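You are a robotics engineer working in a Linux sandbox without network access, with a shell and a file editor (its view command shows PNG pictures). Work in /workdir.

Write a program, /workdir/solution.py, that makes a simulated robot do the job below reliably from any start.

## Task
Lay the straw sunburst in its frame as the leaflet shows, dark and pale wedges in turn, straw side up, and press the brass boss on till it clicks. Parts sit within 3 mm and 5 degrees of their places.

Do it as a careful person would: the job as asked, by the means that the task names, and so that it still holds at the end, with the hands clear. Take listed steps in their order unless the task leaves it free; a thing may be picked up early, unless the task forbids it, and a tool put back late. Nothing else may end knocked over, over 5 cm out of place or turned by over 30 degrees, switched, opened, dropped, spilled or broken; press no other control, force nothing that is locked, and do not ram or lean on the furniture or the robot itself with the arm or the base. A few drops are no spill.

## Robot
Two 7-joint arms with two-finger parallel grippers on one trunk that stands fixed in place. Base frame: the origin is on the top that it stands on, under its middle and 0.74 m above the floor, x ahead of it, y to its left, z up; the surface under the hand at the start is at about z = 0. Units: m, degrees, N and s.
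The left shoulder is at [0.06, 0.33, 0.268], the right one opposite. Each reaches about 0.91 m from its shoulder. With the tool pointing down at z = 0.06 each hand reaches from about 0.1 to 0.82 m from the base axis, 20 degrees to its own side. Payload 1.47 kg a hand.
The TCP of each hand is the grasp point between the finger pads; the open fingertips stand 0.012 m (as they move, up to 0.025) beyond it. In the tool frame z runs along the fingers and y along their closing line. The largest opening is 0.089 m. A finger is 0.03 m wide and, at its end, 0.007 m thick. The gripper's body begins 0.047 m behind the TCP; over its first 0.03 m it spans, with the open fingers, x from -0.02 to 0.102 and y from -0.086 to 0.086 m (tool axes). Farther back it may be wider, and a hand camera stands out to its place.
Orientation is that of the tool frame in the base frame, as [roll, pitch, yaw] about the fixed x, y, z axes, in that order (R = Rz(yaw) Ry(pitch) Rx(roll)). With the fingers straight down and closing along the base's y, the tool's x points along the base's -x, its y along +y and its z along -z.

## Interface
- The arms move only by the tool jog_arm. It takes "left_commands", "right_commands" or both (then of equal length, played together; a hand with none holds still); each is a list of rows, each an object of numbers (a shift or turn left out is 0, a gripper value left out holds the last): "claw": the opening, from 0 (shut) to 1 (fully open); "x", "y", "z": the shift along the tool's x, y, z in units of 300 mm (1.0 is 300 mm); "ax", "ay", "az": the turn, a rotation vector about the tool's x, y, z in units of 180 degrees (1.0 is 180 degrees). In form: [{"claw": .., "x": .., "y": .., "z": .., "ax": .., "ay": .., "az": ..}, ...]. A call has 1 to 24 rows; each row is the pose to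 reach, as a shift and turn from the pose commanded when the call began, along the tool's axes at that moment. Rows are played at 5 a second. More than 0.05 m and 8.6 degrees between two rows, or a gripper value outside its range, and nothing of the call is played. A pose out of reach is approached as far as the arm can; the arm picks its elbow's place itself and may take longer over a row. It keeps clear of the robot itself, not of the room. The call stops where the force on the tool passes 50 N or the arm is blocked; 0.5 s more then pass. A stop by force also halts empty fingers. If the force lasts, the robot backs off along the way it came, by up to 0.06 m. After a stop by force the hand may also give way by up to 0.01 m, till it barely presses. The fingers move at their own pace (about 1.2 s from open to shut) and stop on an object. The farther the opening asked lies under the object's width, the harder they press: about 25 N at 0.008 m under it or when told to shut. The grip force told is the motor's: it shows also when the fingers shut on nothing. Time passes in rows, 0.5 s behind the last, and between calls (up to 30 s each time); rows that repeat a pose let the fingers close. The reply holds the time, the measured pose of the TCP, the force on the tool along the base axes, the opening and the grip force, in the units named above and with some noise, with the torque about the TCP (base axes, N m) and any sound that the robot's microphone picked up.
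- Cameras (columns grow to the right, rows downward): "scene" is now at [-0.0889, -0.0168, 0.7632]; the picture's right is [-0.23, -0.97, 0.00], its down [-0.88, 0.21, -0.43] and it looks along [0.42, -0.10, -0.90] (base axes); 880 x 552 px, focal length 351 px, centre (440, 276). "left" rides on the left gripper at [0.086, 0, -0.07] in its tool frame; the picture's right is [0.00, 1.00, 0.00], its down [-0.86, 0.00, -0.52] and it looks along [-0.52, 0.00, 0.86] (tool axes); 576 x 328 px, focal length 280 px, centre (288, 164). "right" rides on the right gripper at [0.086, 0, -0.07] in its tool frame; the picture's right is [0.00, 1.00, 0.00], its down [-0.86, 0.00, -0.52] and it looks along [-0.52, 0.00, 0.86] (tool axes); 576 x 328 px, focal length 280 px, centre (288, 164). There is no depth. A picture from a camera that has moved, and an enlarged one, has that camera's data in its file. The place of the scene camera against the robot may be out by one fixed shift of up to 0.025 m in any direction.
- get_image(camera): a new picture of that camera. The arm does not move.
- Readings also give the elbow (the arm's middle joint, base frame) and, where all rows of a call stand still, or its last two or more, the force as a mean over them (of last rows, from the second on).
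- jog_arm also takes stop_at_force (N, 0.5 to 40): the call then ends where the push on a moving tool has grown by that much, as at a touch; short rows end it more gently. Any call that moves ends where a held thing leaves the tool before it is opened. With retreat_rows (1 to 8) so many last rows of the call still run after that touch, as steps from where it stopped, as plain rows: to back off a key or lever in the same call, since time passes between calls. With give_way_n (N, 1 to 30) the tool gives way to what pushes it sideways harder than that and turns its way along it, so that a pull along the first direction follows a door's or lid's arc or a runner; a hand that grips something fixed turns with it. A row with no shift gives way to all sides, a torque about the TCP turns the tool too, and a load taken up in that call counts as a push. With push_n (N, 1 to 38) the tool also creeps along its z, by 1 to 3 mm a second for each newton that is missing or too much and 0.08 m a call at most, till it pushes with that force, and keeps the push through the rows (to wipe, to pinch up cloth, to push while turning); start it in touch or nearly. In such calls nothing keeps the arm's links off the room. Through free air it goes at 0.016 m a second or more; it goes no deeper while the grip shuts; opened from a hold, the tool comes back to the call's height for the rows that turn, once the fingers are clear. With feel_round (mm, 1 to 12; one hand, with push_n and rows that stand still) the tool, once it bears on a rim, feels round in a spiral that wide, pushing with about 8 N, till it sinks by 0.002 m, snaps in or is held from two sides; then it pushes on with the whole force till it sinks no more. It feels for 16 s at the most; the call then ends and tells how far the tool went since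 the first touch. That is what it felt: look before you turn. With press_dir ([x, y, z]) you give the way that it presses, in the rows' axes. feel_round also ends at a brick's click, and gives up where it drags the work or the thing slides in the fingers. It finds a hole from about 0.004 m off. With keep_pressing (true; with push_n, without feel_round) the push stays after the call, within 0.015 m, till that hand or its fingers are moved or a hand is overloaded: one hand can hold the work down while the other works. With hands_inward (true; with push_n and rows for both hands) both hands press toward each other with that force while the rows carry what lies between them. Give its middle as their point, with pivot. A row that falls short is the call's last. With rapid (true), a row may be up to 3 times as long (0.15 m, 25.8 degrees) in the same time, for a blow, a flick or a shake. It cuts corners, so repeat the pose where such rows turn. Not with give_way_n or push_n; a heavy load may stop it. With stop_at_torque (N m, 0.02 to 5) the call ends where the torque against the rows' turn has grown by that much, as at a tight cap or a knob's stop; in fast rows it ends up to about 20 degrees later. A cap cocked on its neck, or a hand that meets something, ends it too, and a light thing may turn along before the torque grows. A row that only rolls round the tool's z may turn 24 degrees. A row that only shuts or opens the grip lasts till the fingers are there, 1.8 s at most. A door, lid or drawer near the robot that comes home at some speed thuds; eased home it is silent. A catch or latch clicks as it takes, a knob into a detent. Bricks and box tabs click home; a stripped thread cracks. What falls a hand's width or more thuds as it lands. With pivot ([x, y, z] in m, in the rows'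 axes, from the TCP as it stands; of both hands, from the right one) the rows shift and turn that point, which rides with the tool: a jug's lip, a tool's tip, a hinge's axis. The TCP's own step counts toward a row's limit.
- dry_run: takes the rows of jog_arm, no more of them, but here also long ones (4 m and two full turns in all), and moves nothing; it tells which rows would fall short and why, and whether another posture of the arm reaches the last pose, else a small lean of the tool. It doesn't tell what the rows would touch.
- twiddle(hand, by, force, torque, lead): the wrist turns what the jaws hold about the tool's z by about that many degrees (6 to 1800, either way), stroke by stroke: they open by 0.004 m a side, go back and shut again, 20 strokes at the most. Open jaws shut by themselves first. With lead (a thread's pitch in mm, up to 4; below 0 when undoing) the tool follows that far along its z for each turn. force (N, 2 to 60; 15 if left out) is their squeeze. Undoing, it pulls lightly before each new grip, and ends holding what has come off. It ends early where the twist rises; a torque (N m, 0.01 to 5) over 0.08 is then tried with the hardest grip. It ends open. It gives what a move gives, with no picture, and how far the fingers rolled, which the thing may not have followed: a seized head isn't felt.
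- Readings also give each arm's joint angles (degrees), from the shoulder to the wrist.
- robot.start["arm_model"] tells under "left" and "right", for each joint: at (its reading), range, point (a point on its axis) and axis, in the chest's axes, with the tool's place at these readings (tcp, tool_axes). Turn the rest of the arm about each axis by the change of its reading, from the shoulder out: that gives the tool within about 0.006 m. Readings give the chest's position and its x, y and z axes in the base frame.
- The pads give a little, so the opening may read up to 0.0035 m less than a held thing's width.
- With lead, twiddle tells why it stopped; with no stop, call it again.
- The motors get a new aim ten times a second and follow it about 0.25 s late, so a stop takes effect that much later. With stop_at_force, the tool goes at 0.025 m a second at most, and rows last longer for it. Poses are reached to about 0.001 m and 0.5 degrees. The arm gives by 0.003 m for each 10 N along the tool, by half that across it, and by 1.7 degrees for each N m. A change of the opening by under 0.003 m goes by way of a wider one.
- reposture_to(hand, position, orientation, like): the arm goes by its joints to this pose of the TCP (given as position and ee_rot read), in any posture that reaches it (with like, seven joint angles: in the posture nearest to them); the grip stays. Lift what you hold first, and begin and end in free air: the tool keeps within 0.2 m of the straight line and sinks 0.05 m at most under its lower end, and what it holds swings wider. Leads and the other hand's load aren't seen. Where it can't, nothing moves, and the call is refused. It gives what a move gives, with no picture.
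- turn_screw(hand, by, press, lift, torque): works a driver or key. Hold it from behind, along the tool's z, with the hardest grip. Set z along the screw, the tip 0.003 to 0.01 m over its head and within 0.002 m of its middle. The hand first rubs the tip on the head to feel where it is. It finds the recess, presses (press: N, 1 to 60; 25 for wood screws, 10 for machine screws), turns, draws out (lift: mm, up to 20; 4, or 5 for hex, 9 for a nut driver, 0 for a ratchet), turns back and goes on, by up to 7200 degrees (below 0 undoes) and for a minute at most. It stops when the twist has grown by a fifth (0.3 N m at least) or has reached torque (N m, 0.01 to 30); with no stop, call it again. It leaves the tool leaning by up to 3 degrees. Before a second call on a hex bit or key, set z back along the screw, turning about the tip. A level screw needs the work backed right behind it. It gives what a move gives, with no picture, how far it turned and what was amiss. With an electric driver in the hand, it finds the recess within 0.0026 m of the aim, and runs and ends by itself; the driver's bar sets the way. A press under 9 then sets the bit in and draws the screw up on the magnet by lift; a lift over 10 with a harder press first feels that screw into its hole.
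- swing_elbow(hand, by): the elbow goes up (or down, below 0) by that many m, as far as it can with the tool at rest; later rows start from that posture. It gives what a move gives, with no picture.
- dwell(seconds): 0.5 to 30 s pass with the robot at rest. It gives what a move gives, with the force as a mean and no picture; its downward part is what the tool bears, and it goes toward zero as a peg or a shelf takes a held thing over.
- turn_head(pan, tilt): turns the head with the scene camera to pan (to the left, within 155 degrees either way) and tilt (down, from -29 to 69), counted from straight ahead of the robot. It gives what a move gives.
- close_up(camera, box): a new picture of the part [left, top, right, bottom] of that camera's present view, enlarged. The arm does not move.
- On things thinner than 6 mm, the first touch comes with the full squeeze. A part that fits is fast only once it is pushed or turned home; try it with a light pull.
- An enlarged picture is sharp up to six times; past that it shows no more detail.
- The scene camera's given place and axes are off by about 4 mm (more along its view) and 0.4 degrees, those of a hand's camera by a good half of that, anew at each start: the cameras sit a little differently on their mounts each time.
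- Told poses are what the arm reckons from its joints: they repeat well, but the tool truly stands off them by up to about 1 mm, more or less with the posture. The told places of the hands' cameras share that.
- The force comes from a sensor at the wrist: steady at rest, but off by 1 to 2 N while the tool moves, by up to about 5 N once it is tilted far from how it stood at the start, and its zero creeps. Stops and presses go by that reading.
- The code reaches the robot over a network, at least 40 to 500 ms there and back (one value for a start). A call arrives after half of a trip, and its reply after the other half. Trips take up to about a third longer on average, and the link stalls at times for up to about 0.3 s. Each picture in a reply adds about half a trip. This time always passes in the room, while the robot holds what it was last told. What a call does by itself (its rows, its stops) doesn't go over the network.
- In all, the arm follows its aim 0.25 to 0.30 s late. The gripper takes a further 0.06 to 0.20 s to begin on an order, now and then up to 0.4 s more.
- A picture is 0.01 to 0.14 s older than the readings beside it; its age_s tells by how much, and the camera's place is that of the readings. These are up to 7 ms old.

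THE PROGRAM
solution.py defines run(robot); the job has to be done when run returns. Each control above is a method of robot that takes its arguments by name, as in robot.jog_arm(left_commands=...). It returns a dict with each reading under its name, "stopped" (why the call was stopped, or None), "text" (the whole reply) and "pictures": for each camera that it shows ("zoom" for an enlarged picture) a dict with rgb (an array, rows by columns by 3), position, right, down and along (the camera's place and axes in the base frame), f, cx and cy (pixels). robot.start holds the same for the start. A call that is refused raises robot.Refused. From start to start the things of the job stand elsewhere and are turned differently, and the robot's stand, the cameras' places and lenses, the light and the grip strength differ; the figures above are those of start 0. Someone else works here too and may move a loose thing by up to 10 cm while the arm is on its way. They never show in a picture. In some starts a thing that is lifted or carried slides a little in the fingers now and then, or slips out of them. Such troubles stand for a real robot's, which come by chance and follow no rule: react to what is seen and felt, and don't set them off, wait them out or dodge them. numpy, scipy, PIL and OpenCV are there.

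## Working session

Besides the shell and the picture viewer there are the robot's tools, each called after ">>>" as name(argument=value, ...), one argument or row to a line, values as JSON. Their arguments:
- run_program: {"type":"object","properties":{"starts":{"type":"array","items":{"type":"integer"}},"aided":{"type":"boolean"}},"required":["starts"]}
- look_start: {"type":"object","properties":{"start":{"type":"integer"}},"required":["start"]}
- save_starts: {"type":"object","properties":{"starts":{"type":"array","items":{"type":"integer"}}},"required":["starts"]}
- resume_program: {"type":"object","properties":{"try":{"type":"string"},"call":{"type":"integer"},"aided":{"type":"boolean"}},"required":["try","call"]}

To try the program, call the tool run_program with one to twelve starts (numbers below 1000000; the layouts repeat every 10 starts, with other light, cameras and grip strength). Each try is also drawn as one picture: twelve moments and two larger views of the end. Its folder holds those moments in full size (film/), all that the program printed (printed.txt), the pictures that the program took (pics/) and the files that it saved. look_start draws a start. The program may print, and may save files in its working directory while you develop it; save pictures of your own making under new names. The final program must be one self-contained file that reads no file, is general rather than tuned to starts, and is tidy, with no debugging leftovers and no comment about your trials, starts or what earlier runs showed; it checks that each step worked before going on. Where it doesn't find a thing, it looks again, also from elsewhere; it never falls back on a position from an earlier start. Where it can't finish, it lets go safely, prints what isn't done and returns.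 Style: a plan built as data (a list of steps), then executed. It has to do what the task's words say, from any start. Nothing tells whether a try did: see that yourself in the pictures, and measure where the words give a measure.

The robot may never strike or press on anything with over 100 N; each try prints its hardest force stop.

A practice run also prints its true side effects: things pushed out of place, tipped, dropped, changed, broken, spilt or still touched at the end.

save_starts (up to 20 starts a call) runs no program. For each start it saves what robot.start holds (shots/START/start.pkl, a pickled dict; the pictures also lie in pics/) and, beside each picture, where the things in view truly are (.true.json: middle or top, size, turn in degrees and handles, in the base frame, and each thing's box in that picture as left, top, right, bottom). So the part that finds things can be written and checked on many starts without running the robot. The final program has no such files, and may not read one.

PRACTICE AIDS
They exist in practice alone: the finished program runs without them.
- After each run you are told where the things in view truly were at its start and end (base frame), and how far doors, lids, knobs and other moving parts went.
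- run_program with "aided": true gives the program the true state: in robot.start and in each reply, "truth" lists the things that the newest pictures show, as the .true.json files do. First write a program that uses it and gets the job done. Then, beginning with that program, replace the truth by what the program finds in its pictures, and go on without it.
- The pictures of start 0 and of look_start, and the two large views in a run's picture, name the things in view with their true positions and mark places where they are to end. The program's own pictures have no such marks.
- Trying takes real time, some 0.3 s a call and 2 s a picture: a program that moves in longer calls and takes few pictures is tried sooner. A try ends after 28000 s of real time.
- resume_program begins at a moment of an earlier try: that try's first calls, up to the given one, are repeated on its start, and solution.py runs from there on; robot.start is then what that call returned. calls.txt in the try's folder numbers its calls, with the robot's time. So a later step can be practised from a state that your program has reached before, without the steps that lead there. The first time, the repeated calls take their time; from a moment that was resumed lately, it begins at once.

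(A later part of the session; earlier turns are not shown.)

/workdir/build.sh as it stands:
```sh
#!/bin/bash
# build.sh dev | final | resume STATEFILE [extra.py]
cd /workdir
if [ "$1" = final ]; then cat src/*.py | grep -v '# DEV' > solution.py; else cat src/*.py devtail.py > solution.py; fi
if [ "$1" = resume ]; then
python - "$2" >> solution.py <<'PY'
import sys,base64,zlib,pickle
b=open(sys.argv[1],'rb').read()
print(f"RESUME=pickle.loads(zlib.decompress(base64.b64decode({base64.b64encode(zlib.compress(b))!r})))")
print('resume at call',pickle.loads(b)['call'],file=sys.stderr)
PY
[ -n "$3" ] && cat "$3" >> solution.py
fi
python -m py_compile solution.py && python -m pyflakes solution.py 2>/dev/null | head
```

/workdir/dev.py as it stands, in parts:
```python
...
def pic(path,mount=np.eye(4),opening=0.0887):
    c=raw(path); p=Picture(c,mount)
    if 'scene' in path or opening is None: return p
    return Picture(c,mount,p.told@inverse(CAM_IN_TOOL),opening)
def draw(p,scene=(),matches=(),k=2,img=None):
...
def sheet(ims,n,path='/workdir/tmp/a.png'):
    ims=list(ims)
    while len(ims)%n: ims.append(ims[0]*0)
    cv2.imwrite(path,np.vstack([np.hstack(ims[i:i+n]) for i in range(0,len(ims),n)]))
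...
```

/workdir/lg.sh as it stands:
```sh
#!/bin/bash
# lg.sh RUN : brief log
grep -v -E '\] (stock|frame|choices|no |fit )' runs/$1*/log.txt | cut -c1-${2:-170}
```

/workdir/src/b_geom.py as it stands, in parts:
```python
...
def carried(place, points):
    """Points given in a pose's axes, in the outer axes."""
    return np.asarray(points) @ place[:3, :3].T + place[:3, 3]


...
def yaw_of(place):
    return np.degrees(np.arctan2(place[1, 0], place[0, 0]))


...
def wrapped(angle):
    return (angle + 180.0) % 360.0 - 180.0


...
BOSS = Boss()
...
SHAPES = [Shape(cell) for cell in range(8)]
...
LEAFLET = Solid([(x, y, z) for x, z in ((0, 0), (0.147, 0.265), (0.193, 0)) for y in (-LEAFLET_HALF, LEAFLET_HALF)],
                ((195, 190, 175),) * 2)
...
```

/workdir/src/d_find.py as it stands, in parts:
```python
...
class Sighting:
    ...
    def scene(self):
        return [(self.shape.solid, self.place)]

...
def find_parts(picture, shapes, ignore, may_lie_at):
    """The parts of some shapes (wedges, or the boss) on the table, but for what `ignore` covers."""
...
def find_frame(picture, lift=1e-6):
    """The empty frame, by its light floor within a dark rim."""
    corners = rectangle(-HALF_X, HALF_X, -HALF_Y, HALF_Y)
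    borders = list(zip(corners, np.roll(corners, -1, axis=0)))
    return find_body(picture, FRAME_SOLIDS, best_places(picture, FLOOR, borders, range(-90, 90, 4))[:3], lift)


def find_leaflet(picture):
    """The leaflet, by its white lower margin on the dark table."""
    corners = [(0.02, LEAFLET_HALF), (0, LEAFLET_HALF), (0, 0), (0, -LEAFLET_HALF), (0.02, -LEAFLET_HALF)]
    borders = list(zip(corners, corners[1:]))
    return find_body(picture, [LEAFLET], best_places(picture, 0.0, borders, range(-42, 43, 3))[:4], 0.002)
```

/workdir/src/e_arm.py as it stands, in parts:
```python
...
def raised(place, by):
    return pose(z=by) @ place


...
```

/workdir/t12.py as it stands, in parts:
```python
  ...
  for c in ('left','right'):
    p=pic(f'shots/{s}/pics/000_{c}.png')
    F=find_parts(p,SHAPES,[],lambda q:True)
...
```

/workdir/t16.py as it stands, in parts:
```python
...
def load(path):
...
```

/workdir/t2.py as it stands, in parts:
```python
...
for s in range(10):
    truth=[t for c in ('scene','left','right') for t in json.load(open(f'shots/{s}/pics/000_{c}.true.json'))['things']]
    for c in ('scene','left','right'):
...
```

>>> save_starts(
  starts=[100,101,102,103,104,105,106,107,108,109,110,111,112,113,114,115,116,117,118,119],
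)

```text
shots/100: start.pkl, pics/000_scene.true.json, pics/000_right.true.json, pics/000_left.true.json
shots/101: start.pkl, pics/000_scene.true.json, pics/000_right.true.json, pics/000_left.true.json
shots/102: start.pkl, pics/000_scene.true.json, pics/000_right.true.json, pics/000_left.true.json
shots/103: start.pkl, pics/000_scene.true.json, pics/000_right.true.json, pics/000_left.true.json
shots/104: start.pkl, pics/000_scene.true.json, pics/000_right.true.json, pics/000_left.true.json
shots/105: start.pkl, pics/000_scene.true.json, pics/000_right.true.json, pics/000_left.true.json
shots/106: start.pkl, pics/000_scene.true.json, pics/000_right.true.json, pics/000_left.true.json
shots/107: start.pkl, pics/000_scene.true.json, pics/000_right.true.json, pics/000_left.true.json
shots/108: start.pkl, pics/000_scene.true.json, pics/000_right.true.json, pics/000_left.true.json
shots/109: start.pkl, pics/000_scene.true.json, pics/000_right.true.json, pics/000_left.true.json
shots/110: start.pkl, pics/000_scene.true.json, pics/000_right.true.json, pics/000_left.true.json
shots/111: start.pkl, pics/000_scene.true.json, pics/000_right.true.json, pics/000_left.true.json
shots/112: start.pkl, pics/000_scene.true.json, pics/000_right.true.json, pics/000_left.true.json
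shots/113: start.pkl, pics/000_scene.true.json, pics/000_right.true.json, pics/000_left.true.json
shots/114: start.pkl, pics/000_scene.true.json, pics/000_right.true.json, pics/000_left.true.json
shots/115: start.pkl, pics/000_scene.true.json, pics/000_right.true.json, pics/000_left.true.json
shots/116: start.pkl, pics/000_scene.true.json, pics/000_right.true.json, pics/000_left.true.json
shots/117: start.pkl, pics/000_scene.true.json, pics/000_right.true.json, pics/000_left.true.json
shots/118: start.pkl, pics/000_scene.true.json, pics/000_right.true.json, pics/000_left.true.json
shots/119: start.pkl, pics/000_scene.true.json, pics/000_right.true.json, pics/000_left.true.json
```

```bash
cd /workdir && export OMP_NUM_THREADS=1 && cat > t25.py <<'EOF'
from dev import *
def kind(sh): return {0:.062,1:.088,2:.128,3:.129,4:.107,5:.129,6:.128,7:.088}[SHAPES.index(sh)]
def lv(p): return p[0]>-.12 and min(np.hypot(p[0]-.06,p[1]-.33),np.hypot(p[0]-.06,p[1]+.33))<.8
ims=[]
for s in range(int(sys.argv[1]),int(sys.argv[2])):
    truth=[t for c in ('scene','left','right') for t in json.load(open(f'shots/{s}/pics/000_{c}.true.json'))['things']]
    line=[s]
    for c in ('scene','left','right'):
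        p=pic(f'shots/{s}/pics/000_{c}.png')
        if c=='scene':
            fr=find_frame(p,.03)
            if fr is not None: p.camera=raised(p.camera,-fr[2,3])
            lf=find_leaflet(p); ign=[(LEAFLET,lf)] if lf is not None else []
            line+=['F' if fr is not None else 'NOFRAME','L' if lf is not None else 'NOLEAF']
        F=find_parts(p,SHAPES,ign,lv); B=find_parts(p,[BOSS],ign,lv)
        good=0;bad=[]
        for f in F:
            mid=carried(f.place,np.r_[(f.shape.outline.max(0)+f.shape.outline.min(0))/2,0])
            tr=min(truth,key=lambda t:np.linalg.norm(t['centre'][:2]-mid[:2])); d=np.linalg.norm(tr['centre'][:2]-mid[:2])
            ok=d<.04 and tr['size'][0]==kind(f.shape) and abs(wrapped(tr['yaw']-yaw_of(f.place)))<12
            if ok: good+=1
            else: bad.append(float(round(f.doubt*1e3,1)))
        line.append(f'{c[0]}:{good} bad{bad} boss{[float(round(b.doubt*1e3,1)) for b in B]}')
        if c=='right': ims.append(draw(p,[x.scene[0] for x in F+B],k=.7))
    print(*line)
sheet(ims,4,f'tmp/s{sys.argv[1]}.png')
EOF
(python t25.py 100 110 > tmp/o1.txt & python t25.py 110 120 > tmp/o2.txt; wait); cat tmp/o1.txt tmp/o2.txt; python -c "
import cv2,numpy as np
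cv2.imwrite('tmp/a.png',np.vstack([cv2.imread('tmp/s100.png'),cv2.imread('tmp/s110.png')]))"
```

```text
100 F L s:13 bad[3.7] boss[2.4] l:5 bad[] boss[2.2] r:2 bad[] boss[3.3]
101 F L s:15 bad[] boss[2.1] l:4 bad[5.3, 6.0] boss[] r:4 bad[5.1] boss[1.7]
102 F L s:14 bad[2.6, 2.6] boss[2.1] l:5 bad[] boss[] r:7 bad[] boss[1.4]
103 F L s:15 bad[] boss[1.8] l:3 bad[4.9] boss[] r:6 bad[] boss[1.5]
104 F L s:14 bad[] boss[2.3] l:3 bad[] boss[] r:6 bad[3.5] boss[1.0]
105 F L s:14 bad[] boss[2.8] l:4 bad[5.4] boss[] r:3 bad[3.0] boss[1.6]
106 F L s:14 bad[] boss[1.8] l:5 bad[] boss[4.6] r:7 bad[4.1] boss[1.2]
107 F L s:13 bad[] boss[2.1] l:3 bad[6.3] boss[] r:5 bad[4.9] boss[1.5]
108 F L s:14 bad[3.4] boss[2.2] l:5 bad[] boss[] r:4 bad[] boss[1.1]
109 F L s:16 bad[] boss[2.6] l:2 bad[] boss[4.9] r:5 bad[4.5] boss[1.6]
110 F L s:14 bad[] boss[2.7] l:5 bad[] boss[] r:3 bad[4.4, 5.5] boss[1.8]
111 F L s:15 bad[5.7] boss[1.5] l:6 bad[] boss[] r:6 bad[] boss[1.9]
112 F L s:14 bad[2.5] boss[1.7] l:5 bad[] boss[] r:5 bad[4.6] boss[1.4]
113 F L s:15 bad[] boss[1.7] l:4 bad[] boss[] r:4 bad[4.7] boss[1.2]
114 F L s:14 bad[] boss[2.3] l:3 bad[] boss[] r:8 bad[] boss[1.4]
115 F L s:14 bad[] boss[2.5] l:4 bad[4.7] boss[] r:3 bad[6.0, 4.6] boss[1.2]
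116 F L s:13 bad[2.4] boss[1.5] l:5 bad[] boss[] r:5 bad[] boss[1.0]
117 F L s:15 bad[] boss[2.3] l:4 bad[4.8] boss[] r:7 bad[6.4] boss[1.3]
118 F L s:12 bad[3.8] boss[] l:5 bad[] boss[5.3] r:4 bad[5.0] boss[1.5]
119 F L s:16 bad[] boss[2.5] l:6 bad[4.4] boss[1.8] r:7 bad[4.9, 5.9] boss[1.4]
```

View /workdir/tmp/a.png

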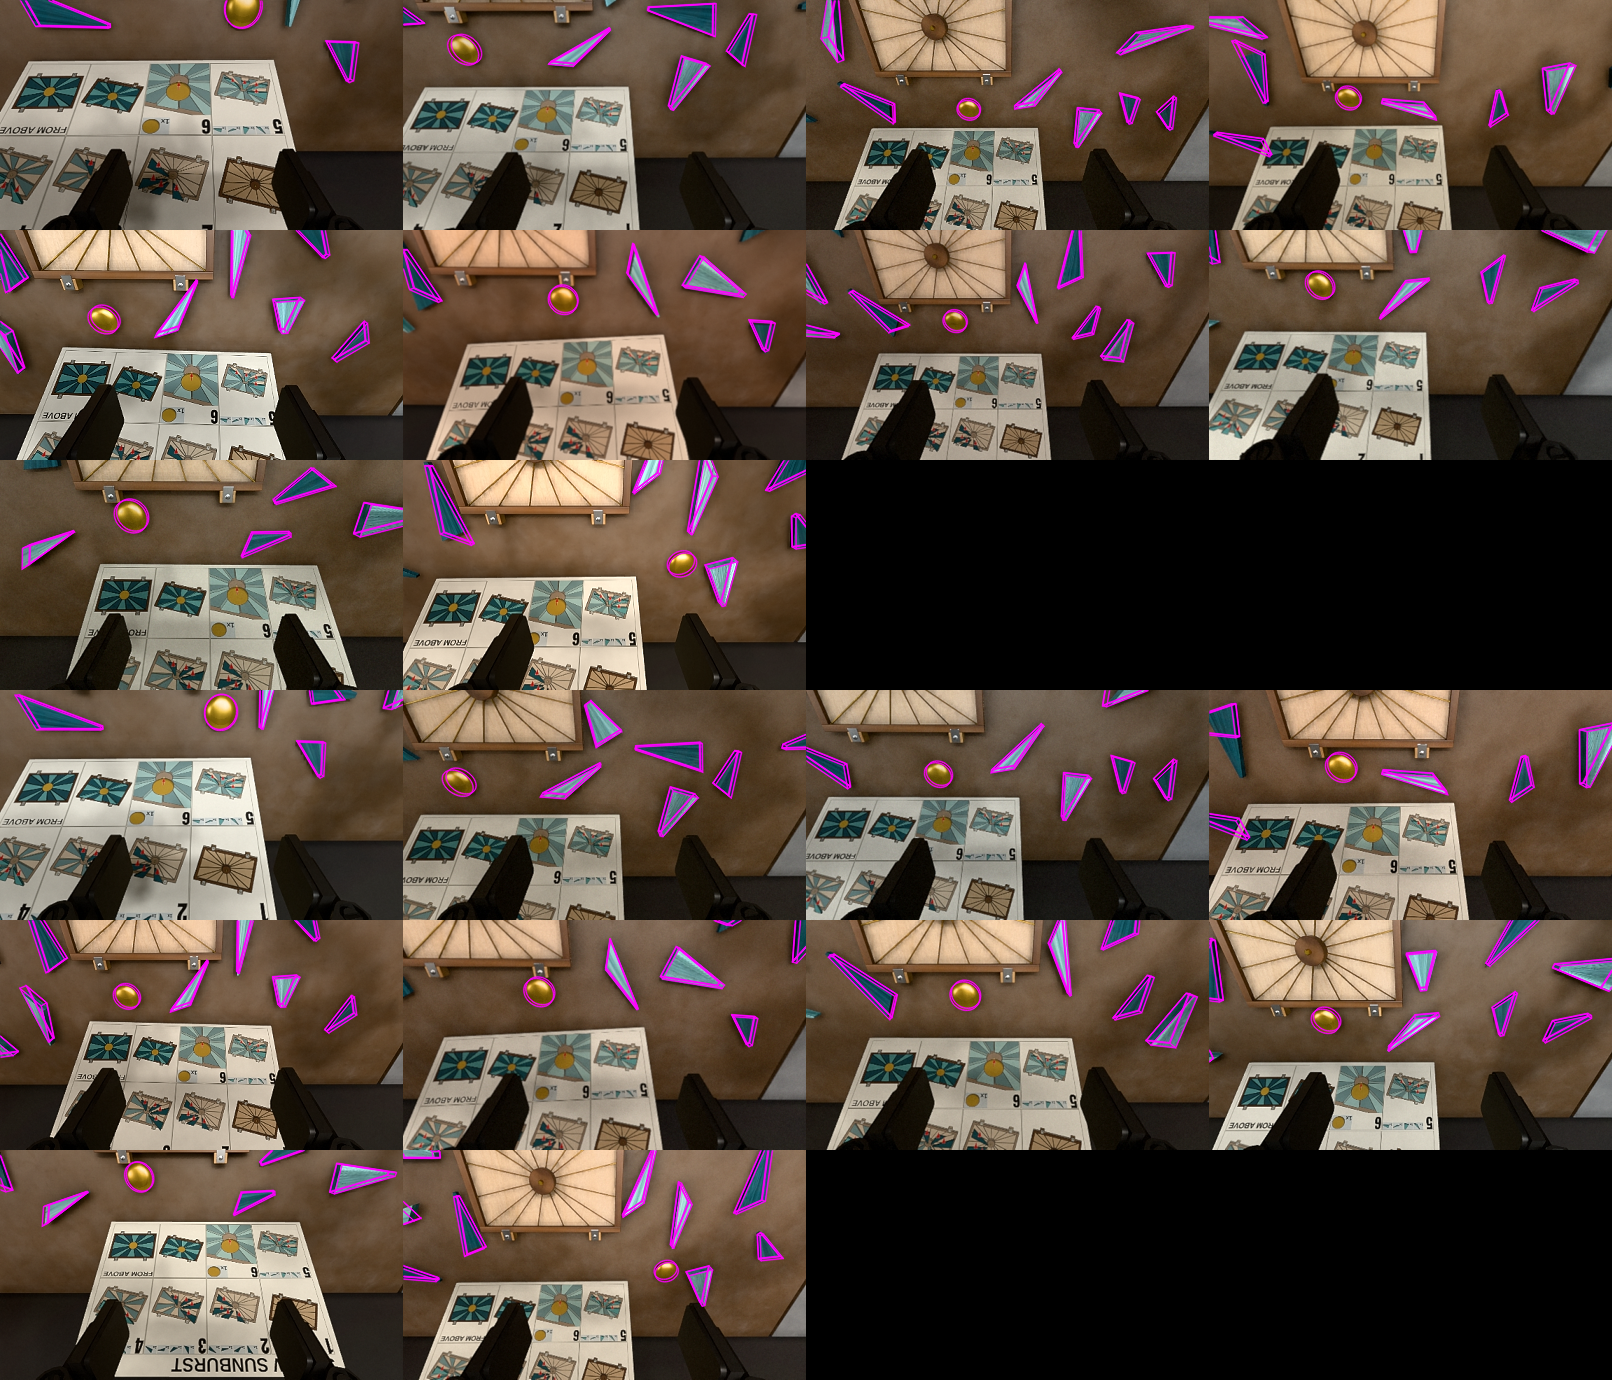

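```bash
cd /workdir && ./build.sh dev && echo "DROP=0.3" >> solution.py
```

```text
(no output)
```

>>> run_program(
  starts=[100,103,105,106,112,118],
  aided=true,
)

```text
start 100: the program ran to its end; ended at 1559 s after 884 calls; force stops 0; side effects: none; picture: runs/024_start100/film.png
truly, at the start (base frame, m): thin dark wedge middle [0.468, 0.401, 0.005], turned -178.0 degrees; thin dark wedge middle [0.428, -0.459, 0.005], turned -161.0 degrees; thick pale wedge middle [0.41, 0.067, 0.009], turned 180.0 degrees; thick pale wedge middle [0.208, 0.318, 0.009], turned 62.0 degrees; thin dark wedge middle [0.527, 0.174, 0.005], turned -153.0 degrees; thick pale wedge middle [0.487, -0.601, 0.009], turned 75.0 degrees; thin dark wedge middle [0.459, -0.278, 0.005], turned -101.0 degrees; thick pale wedge middle [0.391, 0.274, 0.009], turned 178.0 degrees; thin dark wedge middle [0.159, 0.15, 0.005], turned -6.0 degrees; thick pale wedge middle [0.314, -0.381, 0.009], turned 86.0 degrees; thin dark wedge middle [0.418, 0.166, 0.005], turned -96.0 degrees; thick pale wedge middle [0.11, -0.625, 0.009], turned 175.0 degrees; thin dark wedge middle [0.061, -0.167, 0.005], turned 140.0 degrees; thick pale wedge middle [0.219, 0.042, 0.009], turned -50.0 degrees; brass boss middle [0.45, -0.005, 0.009], turned -142.0 degrees; sunburst leaflet middle [0.626, -0.155, 0.133], turned -90.0 degrees
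truly, at the end (base frame, m): thin dark wedge middle [0.336, -0.06, 0.014], turned 67.0 degrees; thick pale wedge middle [0.3, -0.063, 0.018], turned 90.0 degrees; thin dark wedge middle [0.265, -0.061, 0.014], turned 113.0 degrees; thick pale wedge middle [0.354, -0.207, 0.018], turned -50.0 degrees; thin dark wedge middle [0.243, -0.105, 0.014], turned 150.0 degrees; thick pale wedge middle [0.247, -0.14, 0.018], turned -180.0 degrees; thin dark wedge middle [0.357, -0.105, 0.014], turned 29.0 degrees; thick pale wedge middle [0.354, -0.073, 0.018], turned 50.0 degrees; thin dark wedge middle [0.265, -0.22, 0.014], turned -113.0 degrees; thick pale wedge middle [0.3, -0.216, 0.018], turned -90.0 degrees; thin dark wedge middle [0.335, -0.219, 0.014], turned -67.0 degrees; thick pale wedge middle [0.246, -0.072, 0.018], turned 130.0 degrees; thin dark wedge middle [0.356, -0.175, 0.014], turned -30.0 degrees; thick pale wedge middle [0.354, -0.139, 0.018], turned 0.0 degrees; thin dark wedge middle [0.244, -0.175, 0.014], turned -150.0 degrees; thick pale wedge middle [0.245, -0.209, 0.018], turned -130.0 degrees
The wedge for cell 9: it isn't where it was.
The wedge for cell 9: injected drop.
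The wedge for cell 0: injected drop.
The wedge for cell 0: injected drop.
The wedge for cell 12: it has left the fingers.
The wedge for cell 4: injected drop.
The wedge for cell 4: injected drop.
The sunburst is laid and the boss has clicked home.

start 103: the program ran to its end; ended at 594 s after 311 calls; force stops 0; side effects: none; picture: runs/024_start103/film.png
truly, at the start (base frame, m): thin dark wedge middle [0.185, 0.167, 0.005], turned 22.0 degrees; thick pale wedge middle [0.242, -0.4, 0.009], turned -58.0 degrees; thin dark wedge middle [0.604, -0.549, 0.005], turned 68.0 degrees; thick pale wedge middle [0.508, -0.109, 0.009], turned 79.0 degrees; thick pale wedge middle [0.087, -0.102, 0.009], turned -72.0 degrees; thin dark wedge middle [0.414, 0.333, 0.005], turned -34.0 degrees; thick pale wedge middle [0.332, -0.601, 0.009], turned -123.0 degrees; thin dark wedge middle [0.443, -0.427, 0.005], turned 173.0 degrees; thick pale wedge middle [0.467, 0.202, 0.009], turned -168.0 degrees; thin dark wedge middle [0.215, 0.345, 0.005], turned -15.0 degrees; thick pale wedge middle [0.336, -0.443, 0.009], turned 82.0 degrees; thin dark wedge middle [0.51, 0.092, 0.005], turned 13.0 degrees; thick pale wedge middle [0.423, -0.597, 0.009], turned 91.0 degrees; thin dark wedge middle [0.132, -0.209, 0.005], turned -48.0 degrees; thick pale wedge middle [0.224, 0.022, 0.009], turned 163.0 degrees; brass boss middle [0.488, -0.247, 0.009], turned -58.0 degrees
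truly, at the end (base frame, m): thin dark wedge middle [0.185, 0.167, 0.005], turned 22.0 degrees; thick pale wedge middle [0.242, -0.4, 0.009], turned -58.0 degrees; thin dark wedge middle [0.604, -0.549, 0.005], turned 68.0 degrees; thick pale wedge middle [0.508, -0.109, 0.009], turned 79.0 degrees; thin dark wedge middle [0.11, -0.571, 0.005], turned 92.0 degrees; thick pale wedge middle [0.087, -0.102, 0.009], turned -72.0 degrees; thin dark wedge middle [0.416, -0.077, 0.021], turned 49.0 degrees; thick pale wedge middle [0.332, -0.601, 0.009], turned -123.0 degrees; thin dark wedge middle [0.443, -0.427, 0.005], turned 173.0 degrees; thick pale wedge middle [0.467, 0.202, 0.009], turned -168.0 degrees; thin dark wedge middle [0.215, 0.345, 0.005], turned -15.0 degrees; thick pale wedge middle [0.336, -0.443, 0.009], turned 82.0 degrees; thin dark wedge middle [0.51, 0.092, 0.005], turned 13.0 degrees; thick pale wedge middle [0.423, -0.597, 0.009], turned 91.0 degrees; thin dark wedge middle [0.35, -0.119, 0.018], turned 26.0 degrees; thick pale wedge middle [0.224, 0.022, 0.009], turned 163.0 degrees
The wedge for cell 1: it isn't where it was.
The wedge for cell 1: the fingers didn't get it.
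The wedge for cell 1: injected drop.
The wedge for cell 1: injected drop.
The wedge for cell 1: injected drop.
The wedge for cell 1: the fingers met something on the way down.
The wedge for cell 1: the fingers met something on the way down.
The wedge for cell 1: the fingers met something on the way down.
The wedge for cell 1: the fingers met something on the way down.
The wedge for cell 1: the fingers met something on the way down.
The wedge for cell 1: the fingers met something on the way down.
The wedge for cell 1: the fingers met something on the way down.
The wedge for cell 1: the fingers met something on the way down.
Stopped: all attempts failed. Not done: lay the dark wedge of cell 1; lay the dark wedge of cell 15; lay the dark wedge of cell 13; lay the dark wedge of cell 11; lay the dark wedge of cell 7; lay the dark wedge of cell 9; lay the dark wedge of cell 3; lay the dark wedge of cell 5; lay the pale wedge of cell 2; lay the pale wedge of cell 0; lay the pale wedge of cell 14; lay the pale wedge of cell 12; lay the pale wedge of cell 4; lay the pale wedge of cell 6; lay the pale wedge of cell 8; lay the pale wedge of cell 10; check the panel; put the boss on; press the boss till it clicks; clear the hands.

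start 105: the program ran to its end; ended at 1176 s after 828 calls; force stops 0; side effects: none; picture: runs/024_start105/film.png
truly, at the start (base frame, m): thin dark wedge middle [0.329, 0.205, 0.005], turned 7.0 degrees; thick pale wedge middle [0.139, -0.168, 0.009], turned 114.0 degrees; thick pale wedge middle [0.468, 0.038, 0.009], turned -148.0 degrees; thin dark wedge middle [0.442, -0.573, 0.005], turned 159.0 degrees; thick pale wedge middle [0.193, -0.041, 0.009], turned -109.0 degrees; thin dark wedge middle [0.572, 0.298, 0.005], turned -154.0 degrees; thick pale wedge middle [0.503, -0.464, 0.009], turned 17.0 degrees; thin dark wedge middle [0.452, -0.373, 0.005], turned 2.0 degrees; thick pale wedge middle [0.461, 0.167, 0.009], turned -111.0 degrees; thin dark wedge middle [0.226, 0.058, 0.005], turned -177.0 degrees; thin dark wedge middle [0.396, 0.33, 0.005], turned -171.0 degrees; thick pale wedge middle [0.621, -0.557, 0.009], turned -32.0 degrees; thin dark wedge middle [0.24, -0.42, 0.005], turned 91.0 degrees; thick pale wedge middle [0.247, 0.31, 0.009], turned 47.0 degrees; brass boss middle [0.495, -0.112, 0.009], turned -144.0 degrees; sunburst leaflet middle [0.678, -0.114, 0.133], turned -86.0 degrees
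truly, at the end (base frame, m): thin dark wedge middle [0.315, -0.269, 0.014], turned -113.0 degrees; thick pale wedge middle [0.139, -0.168, 0.009], turned 114.0 degrees; thin dark wedge middle [0.215, -0.658, 0.005], turned 38.0 degrees; thick pale wedge middle [0.468, 0.038, 0.009], turned -148.0 degrees; thin dark wedge middle [0.407, -0.225, 0.014], turned -30.0 degrees; thick pale wedge middle [0.193, -0.041, 0.009], turned -109.0 degrees; thin dark wedge middle [0.464, -0.112, 0.024], turned -19.0 degrees; thick pale wedge middle [0.503, -0.464, 0.009], turned 17.0 degrees; thin dark wedge middle [0.452, -0.373, 0.005], turned 2.0 degrees; thick pale wedge middle [0.461, 0.167, 0.009], turned -111.0 degrees; thin dark wedge middle [0.385, -0.269, 0.014], turned -67.0 degrees; thick pale wedge middle [0.207, -0.524, 0.009], turned 170.0 degrees; thin dark wedge middle [0.294, -0.155, 0.014], turned 150.0 degrees; thick pale wedge middle [0.621, -0.557, 0.009], turned -32.0 degrees; thin dark wedge middle [0.407, -0.154, 0.014], turned 30.0 degrees; thick pale wedge middle [0.247, 0.31, 0.009], turned 47.0 degrees
The wedge for cell 1: injected drop.
The wedge for cell 1: it has slid too far in the fingers.
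The wedge for cell 1: it isn't where it was.
The wedge for cell 1: injected drop.
The wedge for cell 7: the left arm stopped short (stopped in row 17 (left hand): the held thing left the tool; the commanded pose is now the measured one).
The wedge for cell 7: injected drop.
The wedge for cell 9: the fingers met something on the way down.
Stopped: the part isn't to be seen. Not done: lay the dark wedge of cell 9; lay the dark wedge of cell 3; lay the dark wedge of cell 5; lay the pale wedge of cell 2; lay the pale wedge of cell 0; lay the pale wedge of cell 14; lay the pale wedge of cell 12; lay the pale wedge of cell 4; lay the pale wedge of cell 6; lay the pale wedge of cell 8; lay the pale wedge of cell 10; check the panel; put the boss on; press the boss till it clicks; clear the hands.

start 106: the program ran to its end; ended at 1392 s after 904 calls; force stops 0; side effects: none; picture: runs/024_start106/film.png
truly, at the start (base frame, m): thin dark wedge middle [0.35, 0.074, 0.005], turned 2.0 degrees; thick pale wedge middle [0.321, -0.613, 0.009], turned 9.0 degrees; thin dark wedge middle [0.557, -0.675, 0.005], turned 176.0 degrees; thick pale wedge middle [0.428, -0.01, 0.009], turned -159.0 degrees; thick pale wedge middle [0.215, -0.178, 0.009], turned -81.0 degrees; thin dark wedge middle [0.372, 0.26, 0.005], turned -148.0 degrees; thick pale wedge middle [0.519, -0.529, 0.009], turned -101.0 degrees; thin dark wedge middle [0.469, -0.355, 0.005], turned 40.0 degrees; thick pale wedge middle [0.544, 0.226, 0.009], turned -7.0 degrees; thin dark wedge middle [0.16, 0.018, 0.005], turned 68.0 degrees; thick pale wedge middle [0.384, -0.469, 0.009], turned -170.0 degrees; thin dark wedge middle [0.5, 0.137, 0.005], turned -12.0 degrees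; thin dark wedge middle [0.272, -0.375, 0.005], turned -14.0 degrees; thick pale wedge middle [0.239, 0.304, 0.009], turned 11.0 degrees; brass boss middle [0.493, -0.178, 0.009], turned 137.0 degrees; sunburst leaflet middle [0.681, -0.178, 0.133], turned -90.0 degrees
truly, at the end (base frame, m): thin dark wedge middle [0.315, -0.27, 0.014], turned -113.0 degrees; thick pale wedge middle [0.35, -0.265, 0.018], turned -90.0 degrees; thin dark wedge middle [0.315, -0.111, 0.014], turned 113.0 degrees; thick pale wedge middle [0.296, -0.123, 0.018], turned 130.0 degrees; thin dark wedge middle [0.406, -0.225, 0.014], turned -30.0 degrees; thick pale wedge middle [0.403, -0.19, 0.018], turned 0.0 degrees; thin dark wedge middle [0.406, -0.155, 0.014], turned 30.0 degrees; thick pale wedge middle [0.404, -0.122, 0.018], turned 50.0 degrees; thin dark wedge middle [0.386, -0.11, 0.014], turned 67.0 degrees; thick pale wedge middle [0.35, -0.114, 0.018], turned 90.0 degrees; thin dark wedge middle [0.386, -0.269, 0.014], turned -67.0 degrees; thick pale wedge middle [0.404, -0.257, 0.018], turned -50.0 degrees; thin dark wedge middle [0.294, -0.154, 0.014], turned 150.0 degrees; thick pale wedge middle [0.297, -0.19, 0.018], turned -180.0 degrees; thin dark wedge middle [0.293, -0.225, 0.014], turned -150.0 degrees; thick pale wedge middle [0.296, -0.257, 0.018], turned -130.0 degrees
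The wedge for cell 13: injected drop.
The wedge for cell 11: injected drop.
The wedge for cell 7: the fingers didn't get it.
The wedge for cell 7: injected drop.
The wedge for cell 9: it isn't where it was.
The wedge for cell 5: injected drop.
The wedge for cell 12: it has left the fingers.
The wedge for cell 4: injected drop.
The wedge for cell 6: injected drop.
The wedge for cell 10: injected drop.
The sunburst is laid and the boss has clicked home.

start 112: the program ran to its end; ended at 967 s after 524 calls; force stops 0; side effects: none; picture: runs/024_start112/film.png
truly, at the start (base frame, m): thin dark wedge middle [0.23, 0.275, 0.005], turned 107.0 degrees; thick pale wedge middle [0.331, -0.641, 0.009], turned 62.0 degrees; thin dark wedge middle [0.447, -0.58, 0.005], turned 93.0 degrees; thick pale wedge middle [0.484, 0.014, 0.009], turned -39.0 degrees; thin dark wedge middle [0.556, -0.577, 0.005], turned 105.0 degrees; thick pale wedge middle [0.196, -0.21, 0.009], turned -70.0 degrees; thin dark wedge middle [0.532, 0.232, 0.005], turned -166.0 degrees; thick pale wedge middle [0.352, -0.385, 0.009], turned -26.0 degrees; thin dark wedge middle [0.505, -0.379, 0.005], turned 52.0 degrees; thick pale wedge middle [0.586, 0.131, 0.009], turned 174.0 degrees; thin dark wedge middle [0.244, 0.114, 0.005], turned -103.0 degrees; thick pale wedge middle [0.289, -0.531, 0.009], turned -7.0 degrees; thin dark wedge middle [0.553, 0.336, 0.005], turned -150.0 degrees; thick pale wedge middle [0.467, -0.707, 0.009], turned 70.0 degrees; thin dark wedge middle [0.232, -0.393, 0.005], turned 62.0 degrees; thick pale wedge middle [0.37, 0.226, 0.009], turned -75.0 degrees
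truly, at the end (base frame, m): thin dark wedge middle [0.23, 0.275, 0.005], turned 107.0 degrees; thick pale wedge middle [0.331, -0.641, 0.009], turned 62.0 degrees; thin dark wedge middle [0.447, -0.58, 0.005], turned 93.0 degrees; thick pale wedge middle [0.484, 0.014, 0.009], turned -39.0 degrees; thin dark wedge middle [0.462, -0.223, 0.013], turned -97.0 degrees; thick pale wedge middle [0.196, -0.21, 0.009], turned -70.0 degrees; thin dark wedge middle [0.407, -0.154, 0.014], turned 30.0 degrees; thick pale wedge middle [0.352, -0.385, 0.009], turned -26.0 degrees; thin dark wedge middle [0.315, -0.269, 0.014], turned -113.0 degrees; thick pale wedge middle [0.586, 0.131, 0.009], turned 174.0 degrees; thin dark wedge middle [0.386, -0.27, 0.014], turned -67.0 degrees; thick pale wedge middle [0.289, -0.531, 0.009], turned -7.0 degrees; thin dark wedge middle [0.407, -0.225, 0.014], turned -30.0 degrees; thick pale wedge middle [0.467, -0.707, 0.009], turned 70.0 degrees; thin dark wedge middle [0.299, -0.442, 0.005], turned 91.0 degrees; thick pale wedge middle [0.37, 0.226, 0.009], turned -75.0 degrees
The wedge for cell 15: injected drop.
The wedge for cell 15: injected drop.
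The wedge for cell 15: injected drop.
The wedge for cell 15: injected drop.
The wedge for cell 15: it isn't where it was.
The wedge for cell 15: injected drop.
The wedge for cell 13: injected drop.
The wedge for cell 7: it isn't where it was.
The wedge for cell 7: it isn't where it was.
The wedge for cell 7: it isn't where it was.
The wedge for cell 7: it isn't where it was.
The wedge for cell 7: it isn't where it was.
The wedge for cell 7: it isn't where it was.
The wedge for cell 7: it isn't where it was.
The wedge for cell 7: it isn't where it was.
The wedge for cell 7: it isn't where it was.
The wedge for cell 7: it isn't where it was.
The wedge for cell 7: it isn't where it was.
The wedge for cell 7: it isn't where it was.
The wedge for cell 7: it isn't where it was.
The wedge for cell 7: it isn't where it was.
Stopped: all attempts failed. Not done: lay the dark wedge of cell 7; lay the dark wedge of cell 9; lay the dark wedge of cell 3; lay the dark wedge of cell 5; lay the pale wedge of cell 2; lay the pale wedge of cell 0; lay the pale wedge of cell 14; lay the pale wedge of cell 12; lay the pale wedge of cell 4; lay the pale wedge of cell 6; lay the pale wedge of cell 8; lay the pale wedge of cell 10; check the panel; put the boss on; press the boss till it clicks; clear the hands.

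start 118: the program ran to its end; ended at 1578 s after 1079 calls; force stops 0; side effects: none; picture: runs/024_start118/film.png
truly, at the start (base frame, m): thin dark wedge middle [0.35, 0.363, 0.005], turned -139.0 degrees; thick pale wedge middle [0.28, -0.408, 0.009], turned 178.0 degrees; thin dark wedge middle [0.446, -0.484, 0.005], turned -177.0 degrees; thick pale wedge middle [0.192, -0.114, 0.009], turned -96.0 degrees; thick pale wedge middle [0.345, 0.061, 0.009], turned -173.0 degrees; thin dark wedge middle [0.534, 0.022, 0.005], turned -75.0 degrees; thick pale wedge middle [0.545, -0.376, 0.009], turned -66.0 degrees; thin dark wedge middle [0.366, -0.312, 0.005], turned -18.0 degrees; thick pale wedge middle [0.489, 0.233, 0.009], turned -85.0 degrees; thin dark wedge middle [0.193, 0.097, 0.005], turned -90.0 degrees; thin dark wedge middle [0.445, 0.068, 0.005], turned 121.0 degrees; thick pale wedge middle [0.53, -0.575, 0.009], turned -139.0 degrees; thin dark wedge middle [0.11, -0.177, 0.005], turned 63.0 degrees; thick pale wedge middle [0.243, 0.238, 0.009], turned -33.0 degrees; brass boss middle [0.49, -0.209, 0.009], turned 59.0 degrees; sunburst leaflet middle [0.679, -0.076, 0.133], turned -90.0 degrees
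truly, at the end (base frame, m): thin dark wedge middle [0.315, -0.219, 0.014], turned -113.0 degrees; thick pale wedge middle [0.35, -0.217, 0.018], turned -90.0 degrees; thin dark wedge middle [0.315, -0.061, 0.014], turned 113.0 degrees; thick pale wedge middle [0.404, -0.207, 0.018], turned -50.0 degrees; thin dark wedge middle [0.406, -0.175, 0.014], turned -30.0 degrees; thick pale wedge middle [0.297, -0.14, 0.018], turned 180.0 degrees; thin dark wedge middle [0.293, -0.176, 0.014], turned -150.0 degrees; thick pale wedge middle [0.524, -0.328, 0.007], turned -116.0 degrees; thin dark wedge middle [0.385, -0.061, 0.014], turned 67.0 degrees; thick pale wedge middle [0.35, -0.065, 0.018], turned 90.0 degrees; thin dark wedge middle [0.385, -0.219, 0.014], turned -67.0 degrees; thick pale wedge middle [0.296, -0.073, 0.018], turned 130.0 degrees; thin dark wedge middle [0.294, -0.104, 0.014], turned 150.0 degrees; thick pale wedge middle [0.403, -0.14, 0.018], turned 0.0 degrees; thin dark wedge middle [0.406, -0.105, 0.014], turned 30.0 degrees; thick pale wedge middle [0.404, -0.073, 0.018], turned 49.0 degrees
The wedge for cell 7: it isn't where it was.
The wedge for cell 3: injected drop.
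The wedge for cell 2: injected drop.
The wedge for cell 2: the left arm stopped short (stopped in row 8 (left hand): the held thing left the tool; the commanded pose is now the measured one).
The wedge for cell 0: injected drop.
The wedge for cell 14: injected drop.
The wedge for cell 14: it has slid too far in the fingers.
The wedge for cell 8: injected drop.
The wedge for cell 10: it isn't where it was.
The wedge for cell 10: it isn't where it was.
The wedge for cell 10: it isn't where it was.
The wedge for cell 10: it isn't where it was.
The wedge for cell 10: it isn't where it was.
The wedge for cell 10: it isn't where it was.
The wedge for cell 10: it isn't where it was.
The wedge for cell 10: it isn't where it was.
The wedge for cell 10: it isn't where it was.
The wedge for cell 10: it isn't where it was.
The wedge for cell 10: it isn't where it was.
The wedge for cell 10: it isn't where it was.
The wedge for cell 10: it isn't where it was.
Stopped: all attempts failed. Not done: lay the pale wedge of cell 10; check the panel; put the boss on; press the boss till it clicks; clear the hands.
```

```bash
cd /workdir && ./lg.sh 024_start103 190 | grep -v -E 'held|dry:|>>' | sed -n '3,75p'
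```

```text
[84s #35 w152] ===== 1
[84s #35 w152] part dark wedge 1 [ 133.75 -212.25    0.      0.      0.    -47.25] 1.49
[91s #38 w161] chosen shift 10.34 (150, 8) grip [-39.55  -5.96 -28.45] open 12.0 twist -31.54
[98s #42 w174] chosen shift 10.19 (150, 8) grip [-39.55  -5.96 -28.45] open 12.0 twist -30.84
[109s #48 w191] gripped 27.32 16.3 [-0.45 -0.19 -0.7   0.38  0.1  -0.14] [123.  -71.3 -76.7 178.3 -73.2  79.   18.2]
[111s #50 w197] aside [140.   -40.     0.    -0.    -0.   139.57]
[123s #54 w225] put down 0.63
[129s #58 w236] part dark wedge 1 [237.   336.75   0.     0.     0.   -12.5 ] 2.2
[139s #62 w255] chosen shift 2.0 (0, 16) grip [ -8.18   1.9  -29.73] open 12.0 twist 14.73
[142s #64 w260] TROUBLE it isn't where it was
[142s #64 w260] part dark wedge 1 [424.   325.75   0.     0.     0.   -32.75] 2.79
[142s #65 w262] chosen lay 0.0 (0, 0) grip [-15.     1.9  -29.26] open 12.0 twist 33.1
[144s #68 w267] chosen lay 0.0 (0, 0) grip [-15.     1.9  -29.26] open 12.0 twist 34.93
[154s #74 w280] gripped 28.36 0.0 [ 0.14 -0.22  0.36 -0.3   0.4   0.02] [  5.8   1.5  -7.  155.2   1.6  23.2 -36.4]
[156s #75 w282] TROUBLE the fingers didn't get it
[168s #85 w307] case 1 dark wedge 1
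[168s #85 w311] traced [1.68 1.67 1.67 1.68] [ 1.54  1.54  1.54  1.54 -7.42] [0.99 0.99 0.99 0.99 0.  ] 259 lie 0 tilt 0.0 [475.56 257.94  -0.  ] -35.67
[168s #85 w311] off seat 1 [290.69 370.75   9.  ]
[168s #85 w311] part dark wedge 1 [475.56 257.94  -0.    -0.    -0.   -35.67] 1.0
[168s #86 w316] chosen lay 0.5 (0, 0) grip [-19.     1.83 -29.33] open 12.0 twist 26.76
[184s #93 w335] gripped 26.54 26.9 [ 0.37  0.27 -0.17 -0.2   0.3  -0.07] [  2.3  10.3   6.3 142.9  -1.9  26.6 -25.5]
[189s #95 w346] INJECTED DROP False
[191s #96 w349] TROUBLE injected drop
[194s #97 w352] fallen [424.1  -70.57  40.74   0.11  -0.08  16.63] [436.59   8.45  41.  ]
[217s #110 w400] case 2 dark wedge 1
[217s #110 w403] traced [0.44 0.43 0.44 0.43] [  0.4    0.37   0.39   0.41 -12.46] [0.19 0.31 0.2  0.24 0.  ] 27 lie 1 tilt 42.49 [582.37 -66.53  17.38] 72.47
[217s #110 w403] part dark wedge 1 [140.79 -39.77   0.     0.     0.   139.61] 3.0
[229s #114 w423] chosen lay 2.35 (180, 0) grip [-19.     1.83 -29.33] open 12.0 twist -35.4
[233s #117 w431] chosen lay 2.83 (180, 0) grip [-23.    1.9 -29.4] open 12.0 twist -44.61
[243s #122 w443] gripped 24.68 25.0 [-0.91  0.52  0.3   0.3   0.3  -0.11] [ 29.8  12.9  43.8 144.2 -20.2  27.9  59.9]
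[248s #124 w451] INJECTED DROP False
[250s #125 w454] TROUBLE injected drop
[252s #126 w458] fallen [ 307.14 -102.57   41.65   -0.18    0.41   74.49] [231.71 -75.92  41.89]
[277s #139 w497] case 3 dark wedge 1
[277s #139 w500] traced [1.66 1.65 1.66 1.65] [ 1.17  1.19  1.17  1.17 -9.38] [0.96 0.96 0.96 0.96 0.03] 260 lie 0 tilt 0.61 [ 295.01 -118.72   11.88] 74.64
[277s #139 w500] off seat 1 [109.54 110.03   3.11]
[277s #139 w500] part dark wedge 1 [ 295.01 -118.72   11.88    0.3     0.59   74.64] 1.0
[277s #140 w504] chosen lay 5.36 (0, 0) grip [ -3.     1.9  -28.93] open 5.0 twist -33.31
[293s #147 w523] gripped 33.74 33.9 [-0.49 -0.13  0.71  0.14  0.36  0.33] [ 28.8  -5.6  13.  160.4   4.4  25.5 -36.5]
[298s #150 w533] INJECTED DROP True
[300s #151 w537] TROUBLE injected drop
[302s #152 w539] fallen [ 361.47 -131.06   77.2    30.05   12.55   43.61] [ 327.92 -124.98   59.89]
[313s #161 w559] case 4 dark wedge 1
[313s #161 w562] traced [1.53 1.51 1.51 1.36] [  1.44   1.44   1.43   1.42 -11.11] [0.87 0.87 0.87 0.86 0.08] 224 lie 0 tilt 9.57 [417.54 -73.43  15.57] 46.05
[313s #161 w562] off seat 1 [51.11 76.35 13.48]
[313s #161 w562] part dark wedge 1 [417.54 -73.43  15.57   4.13  -8.92  45.96] 1.0
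[313s #162 w567] chosen lay 1.0 (0, 0) grip [-23.    1.9 -29.4] open 8.0 twist -11.36
[328s #168 w582] TROUBLE the fingers met something on the way down
[340s #178 w604] case 5 dark wedge 1
[340s #178 w608] traced [0.73 0.69 0.74 0.68] [0.64 0.51 0.68 0.64 0.48] [0.36 0.33 0.49 0.32 0.87] 307 lie 0 tilt 9.69 [417.9  -73.88  15.55] 48.02
[340s #178 w608] off seat 1 [51.6  76.92 13.09]
[340s #178 w608] part dark wedge 1 [417.9  -73.88  15.55   3.22  -9.45  47.83] 1.0
[340s #179 w612] chosen lay 1.5 (0, 0) grip [-27.     1.89 -29.44] open 12.0 twist -13.59
[354s #185 w628] TROUBLE the fingers met something on the way down
[366s #195 w648] case 6 dark wedge 1
[366s #195 w651] traced [0.74 0.7  0.74 0.73] [0.67 0.63 0.68 0.66 0.49] [0.28 0.26 0.48 0.54 0.86] 302 lie 0 tilt 9.78 [417.95 -73.84  15.83] 47.95
[366s #195 w651] off seat 1 [51.63 76.9  13.3 ]
[366s #195 w651] part dark wedge 1 [417.95 -73.84  15.83   2.99  -9.62  47.74] 1.0
[378s #199 w670] chosen lay 2.0 (0, 0) grip [-31.     1.82 -29.48] open 12.0 twist -100.1
[388s #205 w684] TROUBLE the fingers met something on the way down
[412s #218 w722] case 7 dark wedge 1
[412s #218 w726] traced [0.73 0.72 0.69 0.69] [0.65 0.65 0.63 0.64 0.38] [0.57 0.32 0.32 0.27 0.86] 299 lie 0 tilt 9.9 [417.92 -73.86  15.72] 47.97
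[412s #218 w726] off seat 1 [51.6  76.9  13.35]
[412s #218 w726] part dark wedge 1 [417.92 -73.86  15.72   3.19  -9.68  47.76] 1.0
[426s #222 w745] chosen lay 3.0 (0, 0) grip [-23.    1.9 -29.4] open 8.0 twist -99.31
[436s #228 w762] TROUBLE the fingers met something on the way down
[457s #241 w796] case 8 dark wedge 1
[457s #241 w799] traced [0.7  0.67 0.7  0.65] [0.47 0.62 0.63 0.56 0.39] [0.42 0.35 0.37 0.38 0.85] 297 lie 0 tilt 9.65 [418.05 -73.85  16.06] 47.99
[457s #241 w799] off seat 1 [51.73 76.86 13.49]
[457s #241 w799] part dark wedge 1 [418.05 -73.85  16.06   3.03  -9.46  47.78] 1.0
[457s #242 w806] chosen shift 2.02 (0, -8) grip [-18.45   1.9  -28.4 ] open 8.0 twist -13.43
[473s #248 w821] TROUBLE the fingers met something on the way down
[485s #258 w840] case 9 dark wedge 1
```

```bash
cd /workdir && cat t19.py; cat t16.py
```

```text
from t16 import *
ims=[]
for path in sys.argv[1:]:
    st,P,sh,F,panel,scene=load(path); print(path,sh.name,mm(step_between(np.eye(4),st['lead'])),mm(step_between(np.eye(4),F)))
    for n,p,d in st['loose']:
        if apart(p,st['lead'])<0.2: print('   ',n,mm(step_between(np.eye(4),p)),d)
    ims+=[draw(p,scene[:1]+scene[3:11]+scene[len(panel):]+[(sh.solid,st['lead'])],k=1) for p in (P*3)[:3]]
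sheet(ims,3)
from dev import *
def load(path):
    st=pickle.load(open(path,'rb')); P=[]
    for d in st['pictures']:
        C=d['camera']; rgb=cv2.imdecode(d['jpg'],1)
        data=dict(rgb=rgb,f=d['f'],cx=d['centre'][0],cy=d['centre'][1],right=C[:3,0],down=C[:3,1],along=C[:3,2],position=C[:3,3])
        P.append(Picture(data,np.eye(4),d['tool'],0.0887))
    by={s.name:s for s in SHAPES+[BOSS]}; sh=by[st['shape']]; F=st['arms'][st['side']][1]
    panel=moved(whole(FRAME_SOLIDS)+[(shape_for(c).solid,p) for c,p in st['laid'].items()],F)
    scene=panel+[(by[n].solid,p) for n,p,d in st['loose']]
    return st,P,sh,F,panel,scene
if __name__=='__main__':
    ims=[]
    for path in sys.argv[1:]:
        st,P,sh,F,panel,scene=load(path); print(path,sh.name,mm(step_between(np.eye(4),st['lead'])))
        T=trace(P,sh,st['lead'],scene)
        ims+=[draw(p,[(sh.solid,T if T is not None else st['lead'])],k=1) for p in (P*3)[:3]]
    sheet(ims,3)
```

```bash
cd /workdir && export OMP_NUM_THREADS=1 && python t16.py runs/024_start103/case_02.pkl runs/024_start103/case_04.pkl runs/024_start103/case_05.pkl; grep -A12 '#162 ' runs/024_start103/log.txt | cut -c1-220 | head -20
```

```text
runs/024_start103/case_02.pkl dark wedge 1 [436.59   8.45  41.     0.11  -0.08  16.63]
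traced [0.44 0.43 0.44 0.43] [  0.4    0.37   0.39   0.41 -12.46] [0.2  0.31 0.2  0.24 0.  ] 27 lie 1 tilt 42.49 [582.37 -66.53  17.38] 72.47
runs/024_start103/case_04.pkl dark wedge 1 [ 327.92 -124.98   59.89   30.05   12.55   43.61]
traced [1.53 1.51 1.51 1.36] [  1.44   1.44   1.43   1.42 -11.11] [0.87 0.87 0.87 0.86 0.08] 224 lie 0 tilt 9.57 [417.54 -73.43  15.57] 46.05
runs/024_start103/case_05.pkl dark wedge 1 [417.54 -73.43  15.57   4.13  -8.92  45.96]
traced [0.74 0.73 0.69 0.68] [0.67 0.51 0.62 0.63 0.48] [0.53 0.36 0.28 0.57 0.87] 307 lie 0 tilt 9.69 [417.9  -73.88  15.55] 48.02
[313s #162 w567] chosen lay 1.0 (0, 0) grip [-23.    1.9 -29.4] open 8.0 twist -11.36
[328s #168 w582] TROUBLE the fingers met something on the way down
[340s #178 w604] case 5 dark wedge 1
[340s #178 w608] traced [0.73 0.69 0.74 0.68] [0.64 0.51 0.68 0.64 0.48] [0.36 0.33 0.49 0.32 0.87] 307 lie 0 tilt 9.69 [417.9  -73.88  15.55] 48.02
[340s #178 w608] off seat 1 [51.6  76.92 13.09]
[340s #178 w608] part dark wedge 1 [417.9  -73.88  15.55   3.22  -9.45  47.83] 1.0
[340s #178 w608] choices right lay 4
[340s #179 w612] chosen lay 1.5 (0, 0) grip [-27.     1.89 -29.44] open 12.0 twist -13.59
[354s #185 w628] TROUBLE the fingers met something on the way down
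[366s #195 w648] case 6 dark wedge 1
[366s #195 w651] traced [0.74 0.7  0.74 0.73] [0.67 0.63 0.68 0.66 0.49] [0.28 0.26 0.48 0.54 0.86] 302 lie 0 tilt 9.78 [417.95 -73.84  15.83] 47.95
[366s #195 w651] off seat 1 [51.63 76.9  13.3 ]
[366s #195 w651] part dark wedge 1 [417.95 -73.84  15.83   2.99  -9.62  47.74] 1.0
```

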